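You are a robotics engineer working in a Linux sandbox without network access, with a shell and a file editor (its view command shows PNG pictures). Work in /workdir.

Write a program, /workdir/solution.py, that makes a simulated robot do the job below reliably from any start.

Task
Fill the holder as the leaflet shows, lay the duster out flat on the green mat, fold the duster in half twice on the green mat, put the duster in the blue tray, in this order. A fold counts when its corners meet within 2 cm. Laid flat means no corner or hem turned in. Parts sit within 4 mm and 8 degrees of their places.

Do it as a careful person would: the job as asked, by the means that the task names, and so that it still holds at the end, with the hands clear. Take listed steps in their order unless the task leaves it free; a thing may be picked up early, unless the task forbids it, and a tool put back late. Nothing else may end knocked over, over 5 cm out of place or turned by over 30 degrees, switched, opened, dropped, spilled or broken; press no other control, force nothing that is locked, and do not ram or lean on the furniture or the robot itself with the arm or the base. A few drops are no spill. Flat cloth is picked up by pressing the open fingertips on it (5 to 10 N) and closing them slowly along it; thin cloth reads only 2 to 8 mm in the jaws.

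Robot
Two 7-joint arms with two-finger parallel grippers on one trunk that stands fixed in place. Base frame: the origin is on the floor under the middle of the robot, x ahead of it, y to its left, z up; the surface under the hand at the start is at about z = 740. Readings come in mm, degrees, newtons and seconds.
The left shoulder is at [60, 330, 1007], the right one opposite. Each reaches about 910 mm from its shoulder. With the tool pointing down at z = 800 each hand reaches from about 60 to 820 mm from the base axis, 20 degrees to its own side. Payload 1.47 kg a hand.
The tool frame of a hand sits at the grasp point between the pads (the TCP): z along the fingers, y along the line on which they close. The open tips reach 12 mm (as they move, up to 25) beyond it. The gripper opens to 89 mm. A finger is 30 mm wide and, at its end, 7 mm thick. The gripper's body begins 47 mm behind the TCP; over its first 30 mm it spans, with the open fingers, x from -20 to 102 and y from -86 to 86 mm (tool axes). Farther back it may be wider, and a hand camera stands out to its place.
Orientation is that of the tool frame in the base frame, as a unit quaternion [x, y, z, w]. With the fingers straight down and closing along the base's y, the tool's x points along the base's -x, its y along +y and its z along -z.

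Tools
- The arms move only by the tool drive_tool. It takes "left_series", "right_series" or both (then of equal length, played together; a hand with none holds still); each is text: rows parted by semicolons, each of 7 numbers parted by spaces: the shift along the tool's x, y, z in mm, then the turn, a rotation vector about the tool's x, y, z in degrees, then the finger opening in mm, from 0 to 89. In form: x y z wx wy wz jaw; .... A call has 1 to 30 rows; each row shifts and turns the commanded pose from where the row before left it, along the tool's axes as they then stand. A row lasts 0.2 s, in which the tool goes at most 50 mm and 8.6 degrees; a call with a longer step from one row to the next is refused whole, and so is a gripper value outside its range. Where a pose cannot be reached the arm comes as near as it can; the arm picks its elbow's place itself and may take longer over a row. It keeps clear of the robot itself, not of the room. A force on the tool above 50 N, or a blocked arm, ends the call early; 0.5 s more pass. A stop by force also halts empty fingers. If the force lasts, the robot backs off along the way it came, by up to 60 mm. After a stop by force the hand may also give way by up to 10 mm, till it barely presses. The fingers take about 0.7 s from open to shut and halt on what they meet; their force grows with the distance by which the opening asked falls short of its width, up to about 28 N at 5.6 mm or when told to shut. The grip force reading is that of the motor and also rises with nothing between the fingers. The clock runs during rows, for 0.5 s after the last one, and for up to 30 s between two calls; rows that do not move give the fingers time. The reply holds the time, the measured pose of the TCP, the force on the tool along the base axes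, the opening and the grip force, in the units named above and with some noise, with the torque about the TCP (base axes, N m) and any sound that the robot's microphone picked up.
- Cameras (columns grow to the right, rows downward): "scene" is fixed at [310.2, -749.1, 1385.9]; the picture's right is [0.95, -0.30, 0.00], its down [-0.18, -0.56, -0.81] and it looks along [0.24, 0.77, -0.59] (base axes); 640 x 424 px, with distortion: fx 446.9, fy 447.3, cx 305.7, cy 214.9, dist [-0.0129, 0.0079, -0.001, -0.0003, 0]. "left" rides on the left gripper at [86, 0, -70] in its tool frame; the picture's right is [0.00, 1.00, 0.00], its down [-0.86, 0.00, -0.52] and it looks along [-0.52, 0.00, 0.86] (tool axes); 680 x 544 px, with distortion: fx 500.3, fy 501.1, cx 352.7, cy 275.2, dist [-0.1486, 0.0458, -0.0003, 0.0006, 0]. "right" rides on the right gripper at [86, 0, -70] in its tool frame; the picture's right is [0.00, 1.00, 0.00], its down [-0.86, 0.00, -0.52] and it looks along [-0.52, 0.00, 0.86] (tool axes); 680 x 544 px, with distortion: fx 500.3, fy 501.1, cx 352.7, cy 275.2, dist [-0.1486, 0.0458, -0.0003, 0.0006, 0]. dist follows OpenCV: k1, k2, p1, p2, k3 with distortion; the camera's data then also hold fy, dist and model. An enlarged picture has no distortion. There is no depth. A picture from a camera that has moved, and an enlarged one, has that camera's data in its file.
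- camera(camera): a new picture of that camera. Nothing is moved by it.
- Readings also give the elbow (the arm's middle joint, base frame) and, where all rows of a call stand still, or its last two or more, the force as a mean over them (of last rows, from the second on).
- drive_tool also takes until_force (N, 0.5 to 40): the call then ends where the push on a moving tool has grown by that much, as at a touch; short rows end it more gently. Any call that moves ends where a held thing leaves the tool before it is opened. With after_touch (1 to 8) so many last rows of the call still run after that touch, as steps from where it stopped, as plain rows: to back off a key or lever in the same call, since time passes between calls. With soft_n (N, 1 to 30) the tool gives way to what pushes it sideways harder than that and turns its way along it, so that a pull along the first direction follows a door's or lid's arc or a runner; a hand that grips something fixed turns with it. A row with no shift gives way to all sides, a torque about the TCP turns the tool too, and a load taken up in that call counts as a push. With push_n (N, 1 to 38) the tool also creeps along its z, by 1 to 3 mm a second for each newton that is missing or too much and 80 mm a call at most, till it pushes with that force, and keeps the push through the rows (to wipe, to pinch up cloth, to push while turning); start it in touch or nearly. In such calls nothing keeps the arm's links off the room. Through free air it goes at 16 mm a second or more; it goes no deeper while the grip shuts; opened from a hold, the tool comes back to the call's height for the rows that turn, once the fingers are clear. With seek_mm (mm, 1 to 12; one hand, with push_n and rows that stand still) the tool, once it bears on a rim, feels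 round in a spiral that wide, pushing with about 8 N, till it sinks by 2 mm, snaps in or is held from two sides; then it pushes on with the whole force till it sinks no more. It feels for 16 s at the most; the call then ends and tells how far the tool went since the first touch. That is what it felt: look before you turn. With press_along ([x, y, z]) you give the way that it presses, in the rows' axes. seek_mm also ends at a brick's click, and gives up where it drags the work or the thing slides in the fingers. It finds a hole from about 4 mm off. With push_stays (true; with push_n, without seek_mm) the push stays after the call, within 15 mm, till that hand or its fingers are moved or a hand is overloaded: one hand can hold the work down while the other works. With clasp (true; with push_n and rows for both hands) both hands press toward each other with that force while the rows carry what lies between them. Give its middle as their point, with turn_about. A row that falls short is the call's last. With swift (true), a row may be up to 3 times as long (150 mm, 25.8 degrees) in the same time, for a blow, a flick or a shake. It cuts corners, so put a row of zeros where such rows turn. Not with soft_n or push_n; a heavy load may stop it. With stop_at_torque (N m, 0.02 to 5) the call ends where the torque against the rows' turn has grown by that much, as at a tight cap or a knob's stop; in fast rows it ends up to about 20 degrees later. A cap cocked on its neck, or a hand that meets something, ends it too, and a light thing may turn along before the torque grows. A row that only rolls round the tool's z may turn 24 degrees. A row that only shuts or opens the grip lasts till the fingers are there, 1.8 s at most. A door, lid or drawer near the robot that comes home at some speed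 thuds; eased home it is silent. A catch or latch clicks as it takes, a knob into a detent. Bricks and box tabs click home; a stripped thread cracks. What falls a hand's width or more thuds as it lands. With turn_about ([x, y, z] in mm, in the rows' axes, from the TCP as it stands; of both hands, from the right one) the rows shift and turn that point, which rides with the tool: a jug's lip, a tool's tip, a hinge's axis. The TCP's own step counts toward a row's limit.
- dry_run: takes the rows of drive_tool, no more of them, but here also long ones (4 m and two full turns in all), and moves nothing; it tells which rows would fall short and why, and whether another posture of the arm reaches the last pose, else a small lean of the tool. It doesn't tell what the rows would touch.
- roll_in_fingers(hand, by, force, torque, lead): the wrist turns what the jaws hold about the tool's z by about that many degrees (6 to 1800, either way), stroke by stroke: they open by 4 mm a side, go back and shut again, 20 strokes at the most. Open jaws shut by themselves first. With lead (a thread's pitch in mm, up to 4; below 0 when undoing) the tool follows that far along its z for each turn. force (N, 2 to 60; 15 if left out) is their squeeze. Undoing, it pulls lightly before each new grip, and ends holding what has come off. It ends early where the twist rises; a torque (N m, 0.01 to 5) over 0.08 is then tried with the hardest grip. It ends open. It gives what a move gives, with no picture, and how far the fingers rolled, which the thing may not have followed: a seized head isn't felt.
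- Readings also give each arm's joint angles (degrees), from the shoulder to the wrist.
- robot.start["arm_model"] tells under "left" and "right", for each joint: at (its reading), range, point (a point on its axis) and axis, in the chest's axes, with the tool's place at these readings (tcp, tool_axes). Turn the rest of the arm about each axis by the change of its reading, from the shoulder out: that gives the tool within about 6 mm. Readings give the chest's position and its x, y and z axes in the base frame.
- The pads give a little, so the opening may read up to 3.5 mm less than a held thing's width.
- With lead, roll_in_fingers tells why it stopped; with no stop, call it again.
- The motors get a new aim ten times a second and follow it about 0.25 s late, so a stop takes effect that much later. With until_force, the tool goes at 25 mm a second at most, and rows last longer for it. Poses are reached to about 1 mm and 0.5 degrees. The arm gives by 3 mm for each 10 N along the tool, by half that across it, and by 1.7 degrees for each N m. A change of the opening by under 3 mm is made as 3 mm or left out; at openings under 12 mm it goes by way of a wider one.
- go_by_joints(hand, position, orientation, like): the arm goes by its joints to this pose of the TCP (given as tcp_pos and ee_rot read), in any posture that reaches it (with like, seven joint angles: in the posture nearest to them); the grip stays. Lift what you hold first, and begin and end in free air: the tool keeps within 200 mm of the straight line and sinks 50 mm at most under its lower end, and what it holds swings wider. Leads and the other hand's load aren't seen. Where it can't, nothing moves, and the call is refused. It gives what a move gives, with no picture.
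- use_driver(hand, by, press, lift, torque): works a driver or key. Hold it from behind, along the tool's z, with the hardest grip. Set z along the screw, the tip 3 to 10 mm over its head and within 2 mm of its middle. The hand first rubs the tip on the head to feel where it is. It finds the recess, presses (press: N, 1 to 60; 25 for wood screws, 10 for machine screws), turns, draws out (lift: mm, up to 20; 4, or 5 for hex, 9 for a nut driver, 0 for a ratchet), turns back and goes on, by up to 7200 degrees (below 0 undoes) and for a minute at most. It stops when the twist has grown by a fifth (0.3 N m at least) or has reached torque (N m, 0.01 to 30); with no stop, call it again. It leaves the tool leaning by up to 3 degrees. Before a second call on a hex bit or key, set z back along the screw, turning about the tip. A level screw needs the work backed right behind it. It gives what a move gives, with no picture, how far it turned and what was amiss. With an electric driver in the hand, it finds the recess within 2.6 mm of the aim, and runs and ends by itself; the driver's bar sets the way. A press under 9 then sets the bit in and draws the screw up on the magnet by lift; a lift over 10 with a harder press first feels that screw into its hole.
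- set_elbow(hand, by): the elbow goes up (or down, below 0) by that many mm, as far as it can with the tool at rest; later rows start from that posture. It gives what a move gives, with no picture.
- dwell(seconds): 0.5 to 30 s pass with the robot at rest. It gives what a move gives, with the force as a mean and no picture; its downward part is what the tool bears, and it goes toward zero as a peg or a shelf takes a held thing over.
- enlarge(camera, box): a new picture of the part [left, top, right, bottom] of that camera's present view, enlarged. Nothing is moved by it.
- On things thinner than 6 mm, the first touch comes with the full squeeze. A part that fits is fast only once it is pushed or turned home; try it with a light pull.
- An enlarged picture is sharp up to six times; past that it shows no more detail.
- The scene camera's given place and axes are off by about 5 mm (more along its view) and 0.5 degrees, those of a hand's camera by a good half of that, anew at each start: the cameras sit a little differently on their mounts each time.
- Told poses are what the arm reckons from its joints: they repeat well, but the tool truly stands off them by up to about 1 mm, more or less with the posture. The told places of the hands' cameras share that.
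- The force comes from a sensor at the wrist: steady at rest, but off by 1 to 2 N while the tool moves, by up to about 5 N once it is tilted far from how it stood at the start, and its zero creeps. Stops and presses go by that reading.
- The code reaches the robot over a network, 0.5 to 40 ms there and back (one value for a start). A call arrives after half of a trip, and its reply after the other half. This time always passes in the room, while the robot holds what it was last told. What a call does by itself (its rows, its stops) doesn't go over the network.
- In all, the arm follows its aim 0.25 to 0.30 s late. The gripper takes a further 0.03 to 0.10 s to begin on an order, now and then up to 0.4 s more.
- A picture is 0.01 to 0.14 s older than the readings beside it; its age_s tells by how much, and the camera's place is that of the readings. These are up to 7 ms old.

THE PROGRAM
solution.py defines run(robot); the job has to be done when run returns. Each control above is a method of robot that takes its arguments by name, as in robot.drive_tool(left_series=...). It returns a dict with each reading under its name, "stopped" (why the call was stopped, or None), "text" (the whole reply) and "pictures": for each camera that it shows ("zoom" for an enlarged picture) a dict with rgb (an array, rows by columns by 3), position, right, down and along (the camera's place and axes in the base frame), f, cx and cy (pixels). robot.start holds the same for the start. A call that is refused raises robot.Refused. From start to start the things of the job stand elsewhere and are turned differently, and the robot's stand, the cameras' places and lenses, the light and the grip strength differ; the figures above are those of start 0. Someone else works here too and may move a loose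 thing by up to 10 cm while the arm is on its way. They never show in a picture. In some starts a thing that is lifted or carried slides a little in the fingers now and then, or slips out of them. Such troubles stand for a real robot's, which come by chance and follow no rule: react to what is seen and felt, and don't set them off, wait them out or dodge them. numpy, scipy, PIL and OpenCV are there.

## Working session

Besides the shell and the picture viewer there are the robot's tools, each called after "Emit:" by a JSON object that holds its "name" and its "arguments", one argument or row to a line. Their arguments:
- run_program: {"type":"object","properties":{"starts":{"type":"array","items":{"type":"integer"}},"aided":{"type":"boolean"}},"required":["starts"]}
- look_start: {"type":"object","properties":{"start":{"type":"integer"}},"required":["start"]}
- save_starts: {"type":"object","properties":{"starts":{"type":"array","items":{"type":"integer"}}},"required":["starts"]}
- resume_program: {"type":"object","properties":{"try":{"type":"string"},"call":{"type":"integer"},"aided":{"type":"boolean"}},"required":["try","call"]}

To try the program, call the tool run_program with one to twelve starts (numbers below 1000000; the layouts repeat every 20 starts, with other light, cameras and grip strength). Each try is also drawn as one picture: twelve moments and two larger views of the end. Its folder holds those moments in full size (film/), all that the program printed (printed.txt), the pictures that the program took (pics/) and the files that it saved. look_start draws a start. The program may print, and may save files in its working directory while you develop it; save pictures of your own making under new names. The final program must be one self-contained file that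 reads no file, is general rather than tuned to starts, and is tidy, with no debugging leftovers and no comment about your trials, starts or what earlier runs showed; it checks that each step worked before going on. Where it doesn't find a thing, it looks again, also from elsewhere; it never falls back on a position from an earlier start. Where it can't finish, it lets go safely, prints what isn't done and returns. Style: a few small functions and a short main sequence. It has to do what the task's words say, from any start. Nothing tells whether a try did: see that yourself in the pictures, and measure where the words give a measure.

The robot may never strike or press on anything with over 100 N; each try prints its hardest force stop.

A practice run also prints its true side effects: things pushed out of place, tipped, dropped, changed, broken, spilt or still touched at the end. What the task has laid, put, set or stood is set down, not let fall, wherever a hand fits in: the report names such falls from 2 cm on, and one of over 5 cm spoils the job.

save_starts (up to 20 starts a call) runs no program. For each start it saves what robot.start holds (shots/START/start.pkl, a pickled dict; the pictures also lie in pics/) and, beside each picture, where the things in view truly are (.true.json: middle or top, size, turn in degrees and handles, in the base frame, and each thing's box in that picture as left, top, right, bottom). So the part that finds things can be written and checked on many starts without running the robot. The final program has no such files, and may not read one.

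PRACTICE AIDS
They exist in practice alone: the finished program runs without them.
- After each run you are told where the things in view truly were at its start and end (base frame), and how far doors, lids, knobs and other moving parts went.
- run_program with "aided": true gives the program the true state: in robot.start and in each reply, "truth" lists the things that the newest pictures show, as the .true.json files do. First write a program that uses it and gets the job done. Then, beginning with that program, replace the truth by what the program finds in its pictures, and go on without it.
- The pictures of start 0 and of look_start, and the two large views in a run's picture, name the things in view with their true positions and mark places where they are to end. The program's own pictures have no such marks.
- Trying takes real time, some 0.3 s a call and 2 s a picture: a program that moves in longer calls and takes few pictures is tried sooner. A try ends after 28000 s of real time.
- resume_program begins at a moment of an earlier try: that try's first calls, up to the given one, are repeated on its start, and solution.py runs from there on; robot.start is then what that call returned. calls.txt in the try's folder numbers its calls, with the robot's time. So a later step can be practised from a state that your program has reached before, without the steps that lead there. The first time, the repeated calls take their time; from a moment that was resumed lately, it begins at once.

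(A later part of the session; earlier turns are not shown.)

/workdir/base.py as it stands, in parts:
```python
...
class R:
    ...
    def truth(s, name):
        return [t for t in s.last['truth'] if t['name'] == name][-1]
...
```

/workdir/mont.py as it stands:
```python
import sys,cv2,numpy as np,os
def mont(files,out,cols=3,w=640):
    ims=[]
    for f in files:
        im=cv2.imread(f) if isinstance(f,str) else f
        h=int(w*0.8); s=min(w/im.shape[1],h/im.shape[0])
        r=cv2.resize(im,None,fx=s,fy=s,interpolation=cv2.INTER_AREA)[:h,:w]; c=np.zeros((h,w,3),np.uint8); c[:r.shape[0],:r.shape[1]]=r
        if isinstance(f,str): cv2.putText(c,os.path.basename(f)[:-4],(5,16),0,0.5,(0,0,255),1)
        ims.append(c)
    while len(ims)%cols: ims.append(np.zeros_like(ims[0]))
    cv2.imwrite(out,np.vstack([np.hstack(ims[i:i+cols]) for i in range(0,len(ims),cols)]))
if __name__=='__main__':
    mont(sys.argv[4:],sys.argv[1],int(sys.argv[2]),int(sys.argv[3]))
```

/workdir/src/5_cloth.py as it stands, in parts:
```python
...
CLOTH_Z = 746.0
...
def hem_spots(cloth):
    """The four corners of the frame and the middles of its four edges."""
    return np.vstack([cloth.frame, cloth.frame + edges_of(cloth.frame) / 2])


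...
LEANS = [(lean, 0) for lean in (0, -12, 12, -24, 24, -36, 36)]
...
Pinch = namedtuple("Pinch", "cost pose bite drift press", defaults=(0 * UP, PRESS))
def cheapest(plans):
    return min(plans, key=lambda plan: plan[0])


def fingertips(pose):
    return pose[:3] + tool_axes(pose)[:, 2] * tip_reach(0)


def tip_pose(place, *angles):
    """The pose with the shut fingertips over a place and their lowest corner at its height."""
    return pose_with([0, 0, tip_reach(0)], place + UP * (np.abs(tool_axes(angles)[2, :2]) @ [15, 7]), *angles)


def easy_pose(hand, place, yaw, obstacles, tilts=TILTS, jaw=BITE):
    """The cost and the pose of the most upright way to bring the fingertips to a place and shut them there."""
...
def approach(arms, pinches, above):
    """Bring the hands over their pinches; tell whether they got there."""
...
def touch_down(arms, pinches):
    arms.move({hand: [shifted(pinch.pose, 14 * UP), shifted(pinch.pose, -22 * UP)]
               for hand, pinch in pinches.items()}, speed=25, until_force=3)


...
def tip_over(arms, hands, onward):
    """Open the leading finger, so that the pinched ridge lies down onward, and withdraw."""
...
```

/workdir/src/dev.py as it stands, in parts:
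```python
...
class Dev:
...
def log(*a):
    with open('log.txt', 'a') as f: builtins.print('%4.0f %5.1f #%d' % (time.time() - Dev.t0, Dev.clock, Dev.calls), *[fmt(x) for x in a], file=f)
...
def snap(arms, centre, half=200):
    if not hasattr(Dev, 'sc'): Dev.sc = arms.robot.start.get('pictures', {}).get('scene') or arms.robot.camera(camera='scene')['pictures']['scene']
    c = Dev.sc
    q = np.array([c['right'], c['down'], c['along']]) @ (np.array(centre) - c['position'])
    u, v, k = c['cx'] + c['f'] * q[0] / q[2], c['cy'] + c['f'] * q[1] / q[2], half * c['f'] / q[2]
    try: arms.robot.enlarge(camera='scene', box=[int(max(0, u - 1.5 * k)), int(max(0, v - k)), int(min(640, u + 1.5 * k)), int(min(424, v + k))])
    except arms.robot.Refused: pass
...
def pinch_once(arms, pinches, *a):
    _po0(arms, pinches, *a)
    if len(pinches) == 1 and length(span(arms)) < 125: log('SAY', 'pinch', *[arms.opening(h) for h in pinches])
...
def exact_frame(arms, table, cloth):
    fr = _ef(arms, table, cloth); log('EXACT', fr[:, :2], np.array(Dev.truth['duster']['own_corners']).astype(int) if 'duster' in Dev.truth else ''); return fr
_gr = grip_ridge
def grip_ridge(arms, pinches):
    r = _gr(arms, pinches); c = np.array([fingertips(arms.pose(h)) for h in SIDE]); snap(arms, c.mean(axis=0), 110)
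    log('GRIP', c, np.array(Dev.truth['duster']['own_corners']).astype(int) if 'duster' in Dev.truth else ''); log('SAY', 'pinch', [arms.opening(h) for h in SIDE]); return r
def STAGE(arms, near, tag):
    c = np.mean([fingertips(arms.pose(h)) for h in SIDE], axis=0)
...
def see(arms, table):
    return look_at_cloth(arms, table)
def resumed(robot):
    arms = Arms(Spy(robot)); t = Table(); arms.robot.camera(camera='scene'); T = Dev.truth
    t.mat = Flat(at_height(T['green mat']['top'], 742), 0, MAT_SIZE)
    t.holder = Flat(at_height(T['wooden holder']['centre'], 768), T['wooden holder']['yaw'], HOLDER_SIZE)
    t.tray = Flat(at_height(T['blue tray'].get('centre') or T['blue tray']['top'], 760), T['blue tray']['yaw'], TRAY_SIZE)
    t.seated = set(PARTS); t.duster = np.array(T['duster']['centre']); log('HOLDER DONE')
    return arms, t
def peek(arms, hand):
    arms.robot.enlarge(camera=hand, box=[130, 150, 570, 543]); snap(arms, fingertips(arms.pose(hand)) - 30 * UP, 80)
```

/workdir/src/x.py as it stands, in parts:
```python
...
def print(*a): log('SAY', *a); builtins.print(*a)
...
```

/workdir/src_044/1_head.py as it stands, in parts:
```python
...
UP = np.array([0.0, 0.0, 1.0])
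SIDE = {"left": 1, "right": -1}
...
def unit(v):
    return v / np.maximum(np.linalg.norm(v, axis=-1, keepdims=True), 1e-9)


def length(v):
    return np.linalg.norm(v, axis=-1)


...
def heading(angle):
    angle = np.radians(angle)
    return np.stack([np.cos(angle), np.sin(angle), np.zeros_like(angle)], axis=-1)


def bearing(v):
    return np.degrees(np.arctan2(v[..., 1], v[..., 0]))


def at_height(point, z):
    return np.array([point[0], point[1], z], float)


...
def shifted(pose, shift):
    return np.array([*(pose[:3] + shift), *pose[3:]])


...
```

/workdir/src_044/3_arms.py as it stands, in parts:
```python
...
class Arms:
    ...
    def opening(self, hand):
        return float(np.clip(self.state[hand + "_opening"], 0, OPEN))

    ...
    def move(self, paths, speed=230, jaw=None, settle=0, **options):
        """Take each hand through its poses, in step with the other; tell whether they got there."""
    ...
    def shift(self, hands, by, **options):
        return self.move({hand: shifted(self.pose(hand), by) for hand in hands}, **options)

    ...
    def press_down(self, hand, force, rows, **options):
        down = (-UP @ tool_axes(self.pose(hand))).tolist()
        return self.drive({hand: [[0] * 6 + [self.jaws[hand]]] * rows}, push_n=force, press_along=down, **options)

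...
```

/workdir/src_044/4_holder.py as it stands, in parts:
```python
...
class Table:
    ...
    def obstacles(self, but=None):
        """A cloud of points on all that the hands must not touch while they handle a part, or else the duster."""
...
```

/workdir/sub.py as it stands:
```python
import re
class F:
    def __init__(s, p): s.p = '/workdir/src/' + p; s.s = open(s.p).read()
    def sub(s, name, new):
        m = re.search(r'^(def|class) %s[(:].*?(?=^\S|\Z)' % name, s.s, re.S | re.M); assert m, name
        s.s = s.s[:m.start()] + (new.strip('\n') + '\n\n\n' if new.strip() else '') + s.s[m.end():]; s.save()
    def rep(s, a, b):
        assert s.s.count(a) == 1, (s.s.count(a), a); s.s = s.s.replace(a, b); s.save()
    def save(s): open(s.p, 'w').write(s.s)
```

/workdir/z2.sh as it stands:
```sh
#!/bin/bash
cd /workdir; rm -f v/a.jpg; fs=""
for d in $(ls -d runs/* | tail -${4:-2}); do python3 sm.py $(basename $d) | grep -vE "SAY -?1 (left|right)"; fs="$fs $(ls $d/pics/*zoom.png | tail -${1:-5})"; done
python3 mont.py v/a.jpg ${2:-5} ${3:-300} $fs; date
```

View /workdir/v/a.jpg

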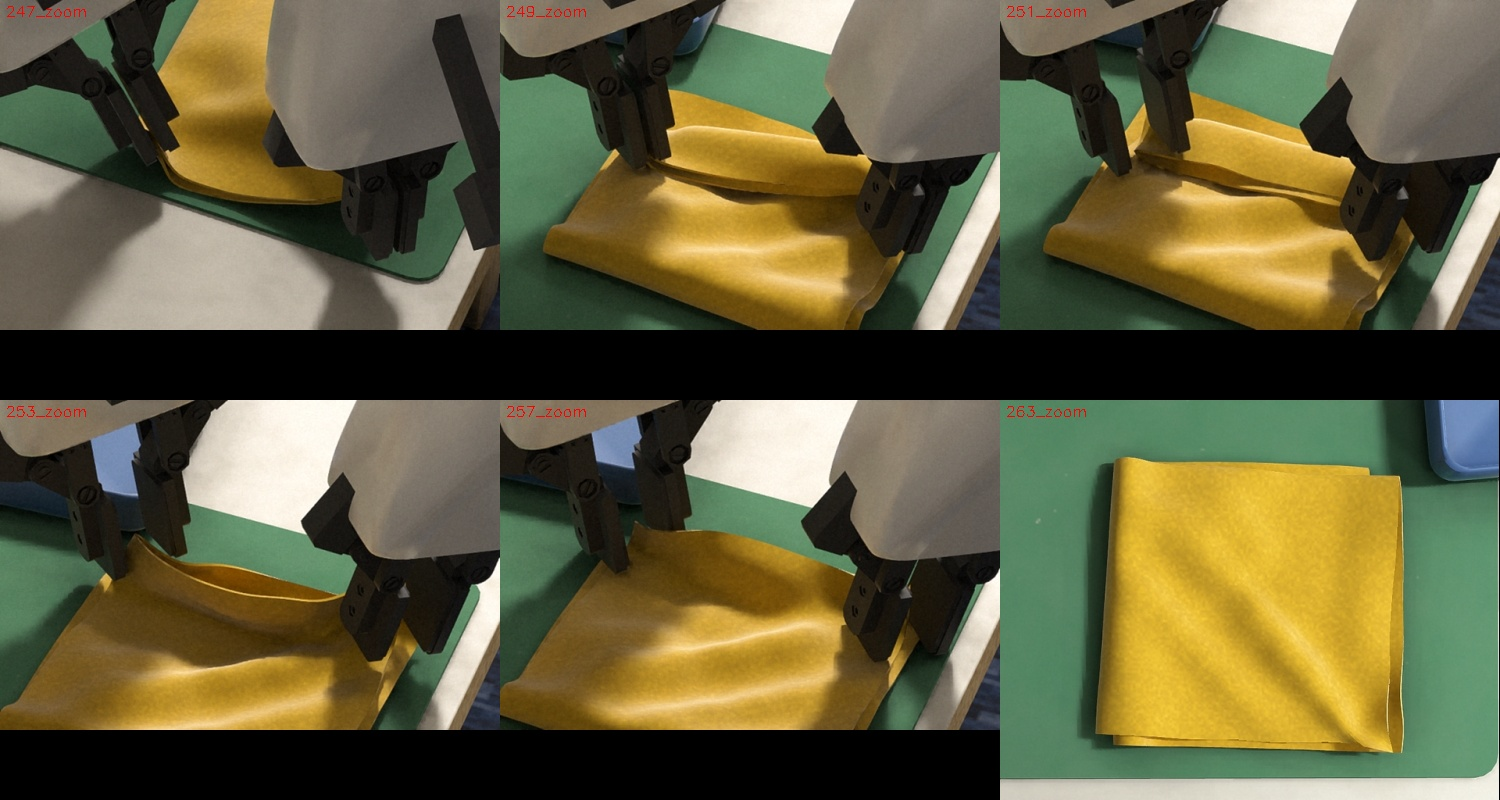

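```bash
cd /workdir && cat t23.py; python3 t23.py 044 062 063 064; for r in 061 062 063 064 065; do python3 sm.py $r | cut -c1-170; grep -hE "STAGE|GRIP|EXACT" runs/${r}*/log.txt | cut -c1-220; done
```

```text
import glob,re,sys,numpy as np
np.set_printoptions(suppress=True,linewidth=200,precision=0)
rows=[]
for f in sorted(sum([glob.glob(f'runs/{r}_*/log.txt') for r in sys.argv[1:]],[])):
    L=open(f).read().split('\n'); last=None; fr=None
    for i,l in enumerate(L):
        if ' TRUE ' in l: last=np.array(eval(re.search(r'\[\[.*?\]\]',l).group(0)),float)
        if ' SEEN ' in l and 'frame' in l: fr=np.array(eval(l.split('frame ')[1]),float)
        if '>> fold' in l:
            j=next((j for j in range(i,len(L)) if re.search('(ACT|skip) fold',L[j])),None)
            if j is None or 'second' not in L[j]: continue
            p=[x.split('pinch ')[-1][-12:] for x in L[i:j] if 'SAY pinch' in x]
            k=next((k for k in range(j,len(L)) if ' TRUE ' in L[k]),None)
            if k is None: continue
            a=np.array(eval(re.search(r'\[\[.*?\]\]',L[k]).group(0)),float)
            o=np.argsort(-last[:,1]); lp=o[:2][np.argsort(last[o[:2],2])]; rp=o[2:][np.argsort(last[o[2:],2])]
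            dl=last[lp[1]]-last[lp[0]]; dr=last[rp[1]]-last[rp[0]]
            gap=np.linalg.norm(a-a[:,None],axis=2).max()
            rows.append(((dl[0]+dr[0])/2,f[5:-8],dl,dr,p,round(gap), a[lp[1]]-a[lp[0]], a[rp[1]]-a[rp[0]], (a[lp].mean(0)-a[rp].mean(0)).round()))
for r in sorted(rows,key=lambda r:r[0]): print(*r)
-2.5 044_start120 [-2.  1.  4.] [-3.  3.  1.] ['3.50', '2.40', '3.50'] 49 [ 9.  2. -3.] [26. 27. -5.] [20. 14. -5.]
-2.5 044_start125 [-3. -1.  2.] [-2. -2.  9.] ['3.20', '4.00'] 18 [8. 4. 0.] [8. 8. 9.] [  1.   0. -12.]
-2.0 044_start123 [ -6. -10.   3.] [ 2. -4. 11.] ['4.00', '4.50'] 26 [18.  9.  1.] [4. 4. 8.] [11.  8. -4.]
-2.0 062_start123 [ -6. -10.   3.] [ 2. -4. 11.] [] 119 [48. 81. -4.] [ 46. 109.  10.] [ 2. 13. -1.]
-2.0 063_start123 [ -6. -10.   3.] [ 2. -4. 11.] [] 29 [16.  8.  0.] [-3. -1.  6.] [14. 12. -3.]
-2.0 064_start123 [ -6. -10.   3.] [ 2. -4. 11.] ['(9.10 4.00)'] 55 [35. 24.  7.] [14. 25. 13.] [16. 12. -1.]
-1.5 044_start137 [0. 0. 2.] [-3.  6. 14.] ['3.60', '4.00'] 26 [ 7.  6. -2.] [19.  2. 16.] [ -6.   0. -10.]
-1.0 044_start122 [0. 4. 3.] [-2. 11.  1.] ['2.80', '9.40', '9.40', '9.40', '8.00'] 259 [-2. -2.  3.] [-2. 21.  0.] [ 13. 248.   2.]
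-0.5 044_start130 [-4.  3.  1.] [ 3. -8.  3.] ['2.90', '2.40', '4.00'] 25 [  5. -10.   4.] [-20.   9.  -4.] [-10.   0.   1.]
0.5 044_start135 [1. 1. 8.] [ 0.  4. 10.] ['3.10', '3.10', '3.90'] 31 [7. 2. 0.] [ 4.  9. 10.] [18. 14. -5.]
1.0 044_start130 [-1.  1.  3.] [ 3. -4.  1.] ['4.50', '2.40', '2.40', '2.40', '2.40'] 269 [-26. -29.   0.] [  8. -17.   4.] [  3. 246.  -2.]
1.0 044_start135 [1. 3. 1.] [1. 8. 2.] ['3.10', '3.90'] 27 [ 12. -18.   2.] [ 18. -14.   5.] [-1. -7. -2.]
1.5 044_start138 [ 0. -5.  6.] [ 3. -7. 11.] ['2.90', '4.00'] 28 [24.  7.  0.] [ 6.  6. 13.] [11.  4. -8.]
2.5 044_start138 [5. 3. 1.] [ 0.  6. 10.] ['0.00', '6.00', '3.60'] 37 [ 8. -2. -1.] [10.  6.  8.] [  3. -32.  -4.]
6.0 044_start128 [ 8.  5. 17.] [ 4. 11.  3.] ['3.10', '4.40'] 22 [ 6.  3. -7.] [22.  1.  2.] [-4. -3. -8.]
== 061_start123 pokes 0 seats 0 ups 0 stops 0 notes 0; end 160s
50 !SAY far [[360,112,743],[355,98,747],[358,-145,754],[355,-143,743]] (9.90 35.50)
!SAY lifted [[362,105,743],[356,76,750],[354,-112,754],[357,-132,743]] (9.90 35.50)
P4.50 !SAY near [[351,89,743],[351,36,745],[339,-83,753],[336,-106,743]] (9.90 4.50)
(8.8 4.5) 77>fold_second 27 #32 p2 d[22,14,29,15] e[157,162,172,137] GAP 71 [[67,-15,0],[-2,1,1],[57,11,8]]
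== 062_start123 pokes 0 seats 0 ups 0 stops 0 notes 0; end 265s
50 !SAY ridge [[352,122,743],[346,112,746],[352,-155,754],[350,-151,743]] [12,267,11,273] (36.00 19.50)
!SAY left [[352,122,743],[346,112,746],[352,-155,754],[350,-151,743]] [12,267,11,273] (49.90 50.40)
!SAY down [[352,122,743],[346,112,746],[352,-155,754],[350,-151,743]] [12,267,11,273] (49.90 50.40)
!SAY shut [[356,121,743],[346,103,746],[347,-137,753],[352,-144,743]] [20,240,13,265] (2.40 3.50)
(2.4 4.0) 98>fold_second 32 #33 p2 d[3,45,48,6] e[183,192,190,143] GAP 119 [[49,108,2],[1,27,6],[46,109,10]]
== 063_start123 pokes 0 seats 0 ups 0 stops 0 notes 0; end 334s
50 !SAY ridge [[362,106,743],[355,92,747],[363,-137,753],[361,-134,743]] [16,229,10,240] (72.00 19.20)
!SAY left [[361,106,743],[355,93,747],[362,-138,753],[360,-135,743]] [14,231,10,241] (49.90 49.90)
!SAY down [[361,106,743],[354,93,747],[362,-138,753],[360,-135,743]] [15,231,10,241] (49.90 49.90)
!SAY shut [[357,93,743],[350,79,747],[363,-126,754],[362,-126,743]] [16,205,11,219] (4.80 4.00)
(4.8 4.0) 99>fold_second 26 #35 p2 d[2,15,5,3] e[146,155,139,135] GAP 29 [[16,8,0],[-5,-7,0],[-8,-8,6]]
== 064_start123 pokes 0 seats 0 ups 0 stops 0 notes 0; end 259s
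50 P(4 72 45) P(9.10 4.00) (8.8 4.0) 100>fold_second 27 #31 p4 d[5,23,5,2] e[166,151,139,138] GAP 55 [[5,12,2],[40,36,9],[14,25,13]]
  52 417.2 #13 EXACT [[491.8,92.6],[351.1,107.5],[355.1,-138.6],[496.9,-125.1]] [[362,105,743],[355,91,746],[362,-138,753],[361,-135,743]]
 182 452.9 #22 GRIP [[366.1,-15.0,772.5],[466.0,-16.6,769.3]] [[356,98,743],[347,83,747],[355,-126,754],[355,-126,743]]
== 065_start123 pokes 0 seats 0 ups 0 stops 0 notes 0; end 162s
50 P(4 54) P(9.90 8.80) (9.1 2.4) 63>fold_second 34 #30 p4 d[30,41,13,5] e[214,210,148,153] GAP 170 [[-3,-14,6],[68,-156,10],[79,-150,17]]
  20 406.0 #8 EXACT [[483.5,121.5],[345.9,125.0],[349.1,-155.9],[486.2,-152.1]] [[351,123,743],[345,113,746],[351,-155,754],[349,-151,743]]
  73 423.9 #18 STAGE ridge [[364,117,743],[360,104,748],[362,-147,754],[359,-145,743]] [14,251,11,262] (9.90 40.00)
  84 425.5 #21 STAGE shut [[355,110,743],[349,93,747],[355,-141,754],[355,-142,743]] [18,234,11,252] (9.90 8.80)
  92 426.5 #23 GRIP [[428.2,-16.3,767.1],[365.9,-16.5,773.0]] [[349,106,743],[344,88,747],[353,-139,754],[353,-140,743]]
```

```bash
cd /workdir && python3 mont.py v/a.jpg 4 400 $(ls runs/063_start123/pics/*zoom.png | tail -4) $(ls runs/064_start123/pics/*zoom.png | tail -4)
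```

```text
(no output)
```

View /workdir/v/a.jpg

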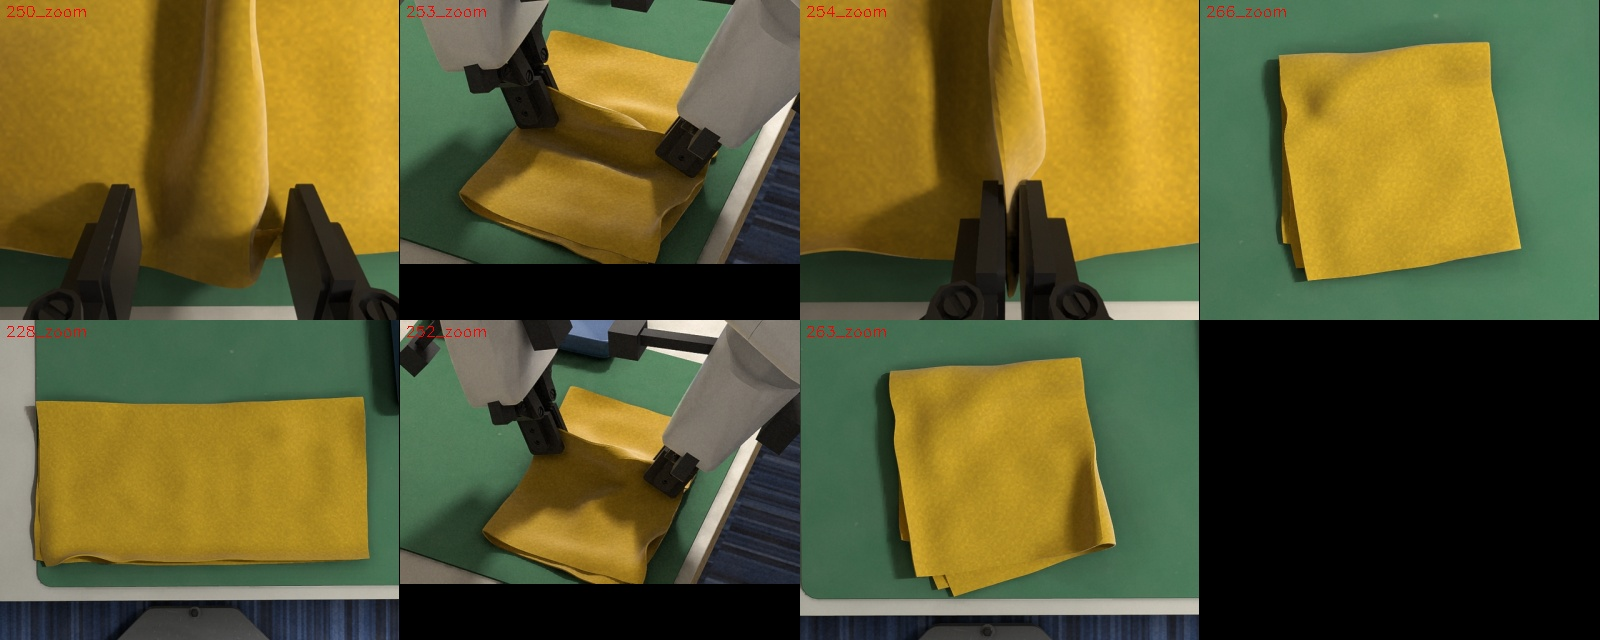

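```bash
cd /workdir && cp -r src src_065 && python3 - <<'E'
from sub import F
f=F('dev.py')
f.rep('''_gr = grip_ridge
def grip_ridge(arms, pinches):
    r = _gr(arms, pinches); c = np.array([fingertips(arms.pose(h)) for h in SIDE]); snap(arms, c.mean(axis=0), 110)
    log('GRIP', c, np.array(Dev.truth['duster']['own_corners']).astype(int) if 'duster' in Dev.truth else ''); log('SAY', 'pinch', [arms.opening(h) for h in SIDE]); return r
''','''def own(): return np.array(Dev.truth['duster']['own_corners'])
def gap(): return length(own() - own()[:, None]).max()
def mark_halves(down, second):
    low = np.argsort(np.argsort(own() @ down)) >= 2
    if second: Dev.order = [int(np.flatnonzero((Dev.inner == i) & (low == l))[0]) for i, l in ((0, 1), (1, 1), (1, 0), (0, 0))]; Dev.down = down; Dev.hd = None
    else: Dev.inner = low
def pairs(tag):
    c = own()[Dev.order]; v = np.cross(Dev.down, UP); v = -v * np.sign(v[0])
    log('SAY', 'pinch ' + tag, np.array([(c[1] - c[0]) @ Dev.down, (c[1] - c[0]) @ v]).round().astype(int), np.array([(c[3] - c[2]) @ Dev.down, (c[2] - c[3]) @ v]).round().astype(int), int((c[1] - c[2]) @ Dev.down))
def stack(cloth, away=None):
    c, f = own()[Dev.order], cloth.frame
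    k = int(np.argmin(length(f - c.mean(axis=0)))); ax = [unit(f[k] - f[(k + 1) % 4]), unit(f[k] - f[k - 1])]
    if Dev.hd is None: Dev.hd = int(np.argmax(np.array(ax) @ (heading(180) if away is None else away)))
    u, v = ax[Dev.hd], ax[1 - Dev.hd]; q = (c - at_height(f[k], 743)) @ np.array([u, v, UP]).T
    log('SAY', 'STACK u', q[:, 0].round().astype(int), 'v', q[:, 1].round().astype(int), 'z', q[:, 2].round().astype(int), 'gap %.0f/%.0f' % (length(q[:, :2] - q[:, None, :2]).max(), gap()), 'top', int(Dev.truth['duster']['top_z'] - 742))
    return f[k], u, v, q
''')
E
cat > src/s.py <<'E'
P = dict(inset=60, bite=48, side=-1)
def pull(arms, table, cloth, shift, press=2.5):
    c, u, v, q = stack(cloth)
    place = at_height(own()[Dev.order[3]], CLOTH_Z) - 28 * u - 28 * v
    cost, pose, hand = cheapest((*easy_pose(hand, place, bearing(shift) + flip, table.obstacles(), LEANS, 0), hand) for hand, flip in product(SIDE, (90, -90)))
    pin = {hand: Pinch(cost, pose, 0)}
    approach(arms, pin, 20); touch_down(arms, pin); arms.press_down(hand, press, 3)
    arms.shift([hand], shift, speed=20, push_n=press)
    arms.shift([hand], 40 * UP)
def run(robot):
    arms, table = resumed(robot)
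    try:
        Dev.inner = np.array([1, 0, 0, 1], bool)
        cloth = see(arms, table); cloth = cloth._replace(frame=exact_frame(arms, table, cloth))
        hems, crease = hem_spots(cloth)[[5, 7]]; line = unit(crease - hems); down = P['side'] * np.cross(UP, line)
        mark_halves(down, True); pairs('start')
        hand = 'right'
        pinch = Pinch(0, tip_pose(crease - P['inset'] * line, bearing(line) + 180, 0, 0), P['bite'], down * P['bite'] / 2)
        approach(arms, {hand: pinch}, 20); pinch_once(arms, {hand: pinch}); pairs('w%.1f' % arms.opening(hand)); peek(arms, hand)
        start = arms.pose(hand)
        arms.move({hand: [shifted(start, 135 * UP), shifted(start, 135 * UP - 200 * down)]}, speed=100, settle=2); snap(arms, fingertips(arms.pose(hand)) - 60 * UP, 110)
        arms.move({hand: [shifted(start, 70 * UP - 70 * down)]}, speed=90); snap(arms, fingertips(arms.pose(hand)) - 50 * UP, 110)
        arms.move({hand: [shifted(start, 15 * UP + 0 * down), shifted(start, -8 * UP + 40 * down)]}, speed=90); snap(arms, fingertips(arms.pose(hand)) - 50 * down, 110)
        tip_over(arms, [hand], down); Dev.last = 'fold'; cloth = see(arms, table)
        c, u, v, q = stack(cloth, -down)
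        for press in (2.5, 1.5):
            d = q[:3].mean(axis=0) - q[3]
            pull(arms, table, cloth, d[0] * u + d[1] * v, press); Dev.last = 'fold'; cloth = see(arms, table); c, u, v, q = stack(cloth)
    except Exception:
        import traceback; log(traceback.format_exc()[-600:])
    log('DONE')
E
./build.sh s
```

```text
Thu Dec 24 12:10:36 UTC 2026
```

Emit:
{"name": "resume_program", "arguments": {
  "try": "044_start123",
  "call": 190,
  "aided": true
}}

```text
start 123: the program ran to its end; ended at 463 s after 44 calls; force stops 0; side effects: none; picture: runs/066_start123/film.png
truly, at the start (base frame, mm): wooden holder middle [716.0, -7.0, 753.0], turned -84.0 degrees; spray bottle middle [468.0, 69.0, 799.0], turned -14.0 degrees; glue stick middle [553.0, -24.0, 786.0], turned -6.0 degrees; grease pot middle [505.0, -101.0, 766.0], turned -39.0 degrees; oil bottle middle [363.0, 134.0, 790.0], turned -144.0 degrees; nozzle tube middle [641.0, 97.0, 774.0], turned -147.0 degrees; duster middle [498.0, 218.0, 758.0], its own corners [[581.0, 281.0, 741.0], [567.0, 190.0, 757.0], [416.0, 181.0, 742.0], [417.0, 275.0, 745.0]], 25% lying open; green mat top [497.0, -48.0, 742.0], turned -90.0 degrees; blue tray top [574.0, -269.0, 745.0], turned -175.0 degrees; blue tray middle [574.0, -269.0, 752.0], turned -175.0 degrees
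truly, at the end (base frame, mm): wooden holder middle [717.0, -7.0, 753.0], turned -84.0 degrees; spray bottle middle [707.0, 85.0, 806.0], turned 35.0 degrees; glue stick middle [712.0, 40.0, 793.0], turned -36.0 degrees; grease pot middle [716.0, -10.0, 773.0], turned -59.0 degrees; oil bottle middle [722.0, -64.0, 798.0], turned -154.0 degrees; nozzle tube middle [728.0, -103.0, 781.0], turned -86.0 degrees; duster middle [474.0, 16.0, 751.0], its own corners [[478.0, 127.0, 748.0], [419.0, 62.0, 762.0], [423.0, 83.0, 743.0], [516.0, 19.0, 743.0]], 32% lying open; green mat top [497.0, -48.0, 742.0], turned -90.0 degrees; blue tray top [574.0, -269.0, 745.0], turned -175.0 degrees; blue tray middle [574.0, -269.0, 752.0], turned -175.0 degrees
```

```bash
cd /workdir && ./z2.sh 8 4 400 1
```

```text
== 066_start123 pokes 0 seats 0 ups 0 stops 0 notes 0; end 139s
50 Pstart [-4,2] [10,-6] 274 Pw9.6 [-4,1] [20,-7] 246 (9.6)31 !SAY STACK u [-74,-69,-9,-98] v [-6,-110,-2,4] z [0,0,3,23] gap 124/124 top 32
!SAY STACK u [-74,-69,-9,-98] v [-6,-110,-2,4] z [0,0,3,23] gap 124/124 top 32
32 !SAY STACK u [-73,-78,-5,-93] v [-2,-116,-15,-8] z [0,0,6,15] gap 125/116 top 30
!SAY STACK u [-73,-78,-5,-93] v [-2,-116,-15,-8] z [0,0,6,15] gap 125/116 top 30
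31 !SAY STACK u [-73,-85,-9,-94] v [-11,-123,-23,-22] z [0,0,5,19] gap 126/115 top 30
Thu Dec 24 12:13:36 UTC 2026
```

View /workdir/v/a.jpg

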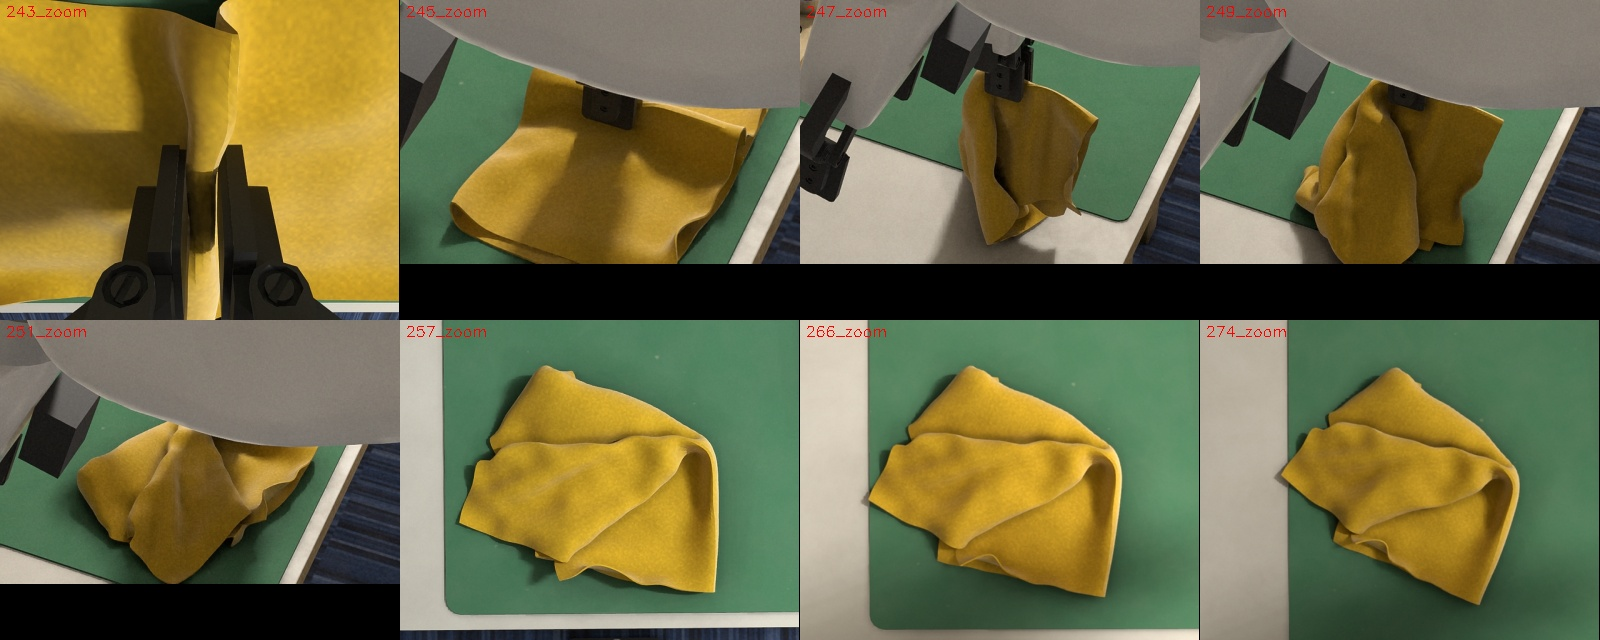

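```bash
cd /workdir && cat > t25.py <<'E'
import glob,re,sys,numpy as np
np.set_printoptions(suppress=True,linewidth=200,precision=0)
un=lambda v:v/np.linalg.norm(v)
for f in sorted(sum([glob.glob(f'runs/{r}_*/log.txt') for r in sys.argv[1:]],[])):
    L=open(f).read().split('\n'); c=None; act=None; order=None
    for l in L:
        if ' ACT ' in l: act=l.split('ACT ')[1].split()[0]; before=c
        if ' TRUE ' in l: c=np.array(eval(re.search(r'\[\[.*?\]\]',l).group(0)),float); top=float(l.split('top ')[1].split()[0])-742
        if 'HELD' in l: held=l.split('HELD')[1]
        if ' SEEN ' in l and 'frame' in l and act:
            fr=np.array(eval(l.split('frame ')[1]),float)
            if act=='fold_first':
                inner=np.argsort(np.argsort(before[:,0]))>=2; ok=all(c[inner,2].mean()<=c[~inner,2].mean() for _ in [0]); top1=top
                if not ok: inner=np.argsort(np.argsort(c[:,2]))<2
            if act in('fold_second','put_away') and np.linalg.norm(c-c[:,None],axis=2).max()<60:
                k=int(np.argmin(np.linalg.norm(fr-c[:,:2].mean(0),axis=1))); ax=[fr[k]-fr[(k+1)%4],fr[k]-fr[k-1]]
                if act=='fold_second':
                    left=before[:,1]>before[:,1].mean(); low=left if c[left,2].mean()<c[~left,2].mean() else ~left
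                    try: order=[int(np.flatnonzero((inner==i)&(low==j))[0]) for i,j in((0,1),(1,1),(1,0),(0,0))]
                    except IndexError: order=None; continue
                    hd=int(np.argmin([a[0] for a in ax]))
                if order:
                    u,v=ax[hd],ax[1-hd]; q=(c[order,:2]-fr[k])@np.array([un(u),un(v)]).T
                    print(f[5:-8],act[:4],'u',q[:,0].round().astype(int),'v',q[:,1].round().astype(int),'z',(c[order,2]-c[:,2].min()).astype(int),'L',round(np.linalg.norm(u)),round(np.linalg.norm(v)),'dir',round(np.degrees(np.arctan2(u[1],u[0]))),round(np.degrees(np.arctan2(v[1],v[0]))),'top',top1,top,held)
            act=None
E
python3 t25.py 03 030 031 032 033 034 035 036 044 2>&1 | tail -40; ls runs | cut -c1-3 | uniq -c | awk '$1>3' | tr '\n' ' '
```

```text
034_start101 fold u [-36 -32  -1 -30] v [ -4  -9 -23  -8] z [ 0  8  2 10] L 167 148 dir 180 -99 top 11.0 16.0  (5.60 4.80) 95 
034_start106 fold u [-16   0  -6 -22] v [  3  -1 -19  -8] z [0 0 0 0] L 155 147 dir -179 92 top 11.0 19.0  (4.40 3.70) 95 
034_start106 fold u [-15   0  -7 -25] v [ -2  -4 -17  -1] z [0 0 4 0] L 153 140 dir -179 94 top 10.0 20.0  (3.90 3.70) 94 
034_start107 fold u [-29  -2 -33 -36] v [ -6 -21  -6  -1] z [8 0 6 2] L 167 148 dir -179 96 top 8.0 17.0  (3.40 4.60) 95 
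034_start109 fold u [-23 -20   0 -28] v [ -4  -8 -28  -7] z [0 0 5 0] L 162 151 dir 179 -99 top 17.0 23.0  (3.70 4.10) 93 
034_start112 fold u [-34  -8  -3  -8] v [-12 -35 -12  -8] z [ 0  0  0 10] L 154 152 dir -177 93 top 11.0 15.0  (7.50 3.10) 94 
034_start113 fold u [-32  -2 -27 -26] v [ -3 -17  -2   1] z [0 0 3 4] L 166 146 dir 177 -99 top 13.0 22.0  (3.00 4.40) 96 
044_start120 fold u [-42 -33  -6 -30] v [ -6  -8 -33  -8] z [0 3 9 4] L 163 152 dir 177 93 top 12.0 17.0  (4.00 3.50) 99 
044_start123 fold u [-22  -5  -1  -5] v [ -3 -12 -17 -13] z [1 0 0 8] L 143 149 dir 177 91 top 19.0 18.0  (4.50 4.00) 99 
044_start123 put_ u [-13  -7  -4  -8] v [ 0 -4 -8 -6] z [ 0  3  3 12] L 142 143 dir 94 5 top 19.0 21.0  (4.00)  
044_start125 fold u [-12  -4  -3 -11] v [ -6 -10 -12  -4] z [ 0  0  7 16] L 147 144 dir 179 91 top 17.0 20.0  (4.00 3.20) 96 
044_start125 put_ u [ -6  -5  -6 -25] v [ -9 -10 -12  -1] z [ 0  1  9 12] L 146 148 dir 90 5 top 17.0 22.0  (2.80)  
044_start128 fold u [ -8  -2   2 -20] v [ 0 -3  1  1] z [ 0  7 11 13] L 147 144 dir -179 92 top 18.0 23.0  (4.40 3.10) 99 
044_start128 put_ u [ -4  -2  -1 -15] v [-8 -9 -4 -7] z [ 0 10 14 13] L 145 144 dir 96 8 top 18.0 26.0  (3.10)  
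044_start135 fold u [-24 -17  -2  -5] v [ -1  -3 -20 -11] z [ 0  0  0 10] L 145 148 dir 175 91 top 14.0 18.0  (3.60 3.10) 97 
044_start135 fold u [-14  -2   0 -18] v [-26  -8  -3 -18] z [2 0 0 5] L 145 139 dir 180 92 top 14.0 20.0  (4.40 3.10) 97 
044_start135 put_ u [-16  -3  -2 -27] v [-15 -12  -7 -18] z [0 2 4 5] L 152 145 dir 89 4 top 14.0 21.0  (2.10)  
044_start137 fold u [ -6   0   0 -18] v [ -5 -11  -9  -7] z [ 0  2  3 19] L 145 145 dir 176 88 top 20.0 21.0  (4.00 3.60) 99 
044_start137 put_ u [ -6   0   0 -18] v [ -5 -11  -9  -6] z [ 0  2  3 19] L 146 145 dir 176 88 top 20.0 21.0  (0.00)  
044_start137 put_ u [ -8  -2  -2 -14] v [-3 -7 -7 -8] z [ 0  3  5 18] L 145 140 dir 98 10 top 20.0 23.0  (2.40)  
044_start138 fold u [-15  -7   0 -10] v [-43 -41 -13  -7] z [0 1 0 8] L 148 174 dir 175 89 top 16.0 24.0  (3.60 4.40) 99 
044_start138 fold u [-27  -3  -1  -7] v [ -3  -9 -13  -7] z [ 0  0  2 15] L 148 140 dir 179 92 top 15.0 27.0  (4.00 3.20) 98 
044_start138 put_ u [-26  -9  -9 -27] v [-20 -31 -33  -5] z [ 0 16 20  7] L 158 153 dir 83 0 top 15.0 25.0  (2.30)  
     12 005       6 006       6 007       6 008       6 013      12 022       8 025      12 034      12 044 
```

```bash
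cd /workdir && cat src/m.py | head -20; cat > t26.py <<'E'
import glob,re,sys,numpy as np
np.set_printoptions(suppress=True,linewidth=200,precision=0)
n=np.linalg.norm
for f in sorted(sum([glob.glob(f'runs/{r}_*/log.txt') for r in sys.argv[1:]],[])):
    L=open(f).read().split('\n'); act=None; out=[]; c=None
    for l in L:
        if ' ACT ' in l: act=l.split('ACT ')[1].split()[0]; before=c
        if ' TRUE ' in l: c=np.array(eval(re.search(r'\[\[.*?\]\]',l).group(0)),float)
        if ' SEEN ' in l and 'frame' in l and act:
            fr=np.array(eval(l.split('frame ')[1]),float); a=float(l.split('area ')[1].split()[0])
            tag=act.replace('spread','S').replace('wipe','w').replace('drag_out','D').replace('fold_','')
            if a>0.85: tag+='%+d'%round(n(fr[0]-fr[2])-n(fr[1]-fr[3]))
            if act=='fold_first':
                inner=np.argsort(np.argsort(before[:,0]))>=2
                o=np.argsort(-before[:,1]); q=before[np.argsort(np.arctan2(*(before[:,:2]-before[:,:2].mean(0)).T[::-1])%(2*np.pi))]
                tag+='[true %+d: s=%.1f]'%(n(q[0]-q[2])-n(q[1]-q[3]),c[~inner,1].mean()-c[inner,1].mean())
            out.append(tag); act=None
    print(f[5:-8],*out)
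E
python3 t26.py 034 044
```

```text
P = dict(inset=45, wide=72, narrow=20, bite=50, hover=2)
def cs(arms, tag, at=None, half=90):
    snap(arms, Dev.at, half); arms.robot.enlarge(camera=Dev.near, box=[90, 100, 610, 473])
    c = np.array(Dev.truth['duster']['own_corners'])
    log('SAY', tag, c.astype(int), length(c - np.roll(c, -1, 0)).astype(int), [arms.opening(h) for h in SIDE])
def leaned(pose, place, lean):
    rotation = Rotation.from_rotvec(np.cross(UP, lean), degrees=True).as_matrix()
    return tip_pose(place, *pose_of(place, rotation @ tool_axes([pose[3], 0, 0]))[3:])
def pinch_doubled(arms, pinches):
    near, far = sorted(pinches, key=lambda hand: pinches[hand].pose[0]); Dev.near = near
    a, b = (at_height(fingertips(pinches[h].pose), CLOTH_Z) for h in (near, far)); line = unit(b - a); Dev.at = (a + b) / 2
    ridge = Pinch(0, leaned(pinches[far].pose, b - (P['inset'] - 20) * line, 0 * UP), P['wide'])
    arms.move({near: shifted(pinches[near].pose, -75 * line + 30 * UP), far: shifted(ridge.pose, 26 * UP)}, jaw=P['wide'], settle=2)
    arms.move({far: shifted(ridge.pose, -22 * UP)}, speed=25, until_force=3)
    rub_fingers(arms, {far: ridge}, P['narrow'])
    cs(arms, 'ridge')
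    arms.shift([far], 40 * UP, speed=80, jaw=P['narrow'] + 4)
    arms.move({h: shifted(p.pose, 35 * UP) for h, p in pinches.items()}, jaw=P['bite'], settle=1)
    cs(arms, 'left')
    arms.move({h: shifted(p.pose, -16 * UP) for h, p in pinches.items()}, speed=25, until_force=3)
034_start101 D S S* S S+4 w3+4 w0+6 first[true +6: s=-6.5] second S S-1 w0+19 S-12 w3-47 w0-31 S+19
034_start102 D S S-12 w0-2 S+7 w3-16 S-6 w1 S+6 w2+24 S-11 w2-1 w1-21 w0-19 w5-20 first[true -4: s=-0.5] S S* S+4 w3 D
034_start103 D S S-25 w0+12 S-1 w0+4 first[true +10: s=-7.0] second D S+15 w3-29 S+10 w0+11 S-4 w3-7 w0+5 first[true +11: s=-7.0] second D
034_start106 D S w0+23 w1 S+11 w0+12 first[true +14: s=-1.0] second S S S+2 w0+11 w1-19 w3-22 S+9 w0+8 w3+1 first[true +0: s=1.5] second S
034_start107 D S S S-16 w0-15 first[true -18: s=6.0] second S S S w3-56 S+8 w3+8 w0+28 first[true +25: s=-14.5] S S* S+5
034_start109 D S+13 w3-32 w0-16 w2-15 S+19 w3+4 w0+16 w2+17 S+4 w0+8 w3+4 w2+5 first[true -7: s=2.0] second S D S S
034_start110 D S S S-5 w2 S-11 w1-27 w0+16 w2+16 D S S S-17 w0+27 w3+17 w1+16 S+1 w3 S+4 w0+7 w2+18
034_start112 D S+10 w3-35 w0+13 w1-1 w5-1 w7 S+14 w2+13 w0+35 w3+31 first[true +17: s=-3.0] second D S S S* S* S* S*
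034_start113 D S S-1 w0-1 first[true +0: s=3.5] second S S S*+10 w3+0 S+8 w3+1 w0+33 S+1 w3-7 first[true -1: s=2.0] S
034_start114 D S S-1 w0+15 w3 w4+6 w2+7 first[true +4: s=0.0] second D S S+11 w0+12 w2+16 first[true +5: s=0.0] second D S S
034_start116 D S-22 w0 D S+18 w0+22 w3-21 w1-25 S+6 w0+7 w3+8 S+2 w3-7 w1-9 S+4 w0+11 first[true +0: s=-0.5] second D S S S
034_start119 D S S S* S S-3 w3-9 w0+20 w1+18 S-11 w3-12 w0-5 first[true +5: s=0.0] second D S S
044_start120 D S S+3 w3-38 w0-23 w1-24 first[true -16: s=2.0] second S S S*-1 w0+27 w3+14 w2+15 S-9 w3-38 w0-29 w2-24 w1-33 w5-30 S+15 w0+49 w3+18 w2+46 S-16 w3-39 w1-55 w0-42 w2+29 w5+28 w7+22 first[true +32: s=-11.0]
044_start122 D S S-12 w0+25 w3+19 w1-10 first[true -15: s=7.5] second S S S-9 w0+25 w3-11 S+7 w0+13 w3-21 w2-7 w1-34 w5-25 S+4 w0+11 first[true +4: s=-1.0]
044_start123 D S S S S+7 w2+13 first[true +4: s=-7.0] second put_away
044_start124 D S S S-6 w1-5 w3-10 first[true -3: s=14.5] S S* S* S+3 w0+42 w3+38 w2+37 w5+38 w1+35 w7+36 S-13 w3 S+16 w0+44 w3+29 S-31 w3-44 w2+21 w0+16 w5+12 w1-49 w7-40 S+6 w0+36 w3+34 w2+30
044_start125 D S+13 w3-35 w0-32 w2-28 w4-27 S-27 w3-34 w1-43 w0+17 w5+15 w7+15 S-4 w0+19 first[true +19: s=-1.5] second put_away D S S+11 w0+29 w3-27 w1-29 w2-30 S+4 w0+34 w3+15 w1-2 S-2 w3-4
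044_start128 D S+15 w3-36 w2-36 w0-29 S+10 w0+42 w3+8 w2+29 w1+25 S-5 w3-25 w1-43 w0-42 w5-9 S-4 S+3 S+6 w1-1 w2 S-5 w1-14 w2-11 w0-2 first[true -15: s=8.0] second put_away
044_start130 D S S+9 w3+10 no+10 S+1 w0+8 first[true +2: s=2.5] second S S S+6 S-2 w3-9 first[true -11: s=5.5] second
044_start131 D S w3-38 w0+4 S-3 w3-21 w1-25 w0-19 S w1-22 D S S S-19 w2+22 w0+40 w3-25 w5-23 w7-21 S-7 w0+40 w3+32 w1+20 w2+20 S S S S-9 w2-12 first[true -20: s=12.0]
044_start135 D S S-13 w0+8 S-4 w3-4 w0+1 w1-16 first[true -9: s=2.5] second S S+5 w3-22 w0-5 w2-8 S+8 w3-3 w0-4 first[true -7: s=5.5] second put_away D
044_start137 D S S S S-2 w0+19 w3+8 first[true +0: s=3.0] second put_away put_away
044_start138 S-4 w3-20 w5-20 w7 S-4 w3-33 w0-12 first[true -11: s=4.5] second S S+6 first[true +5: s=-6.0] second put_away D S S S-10 w0+29 w3+30 w1+20
044_start139 D S S S S S S-3 no-1 w2+0 S-3 w0+0 w3-4 w2-2 S+2 w0+33 w2+34 S no w2 S+0 no-1 w1-17 S+1 w0+31 no+28 w2+29 S+12 no+12
```

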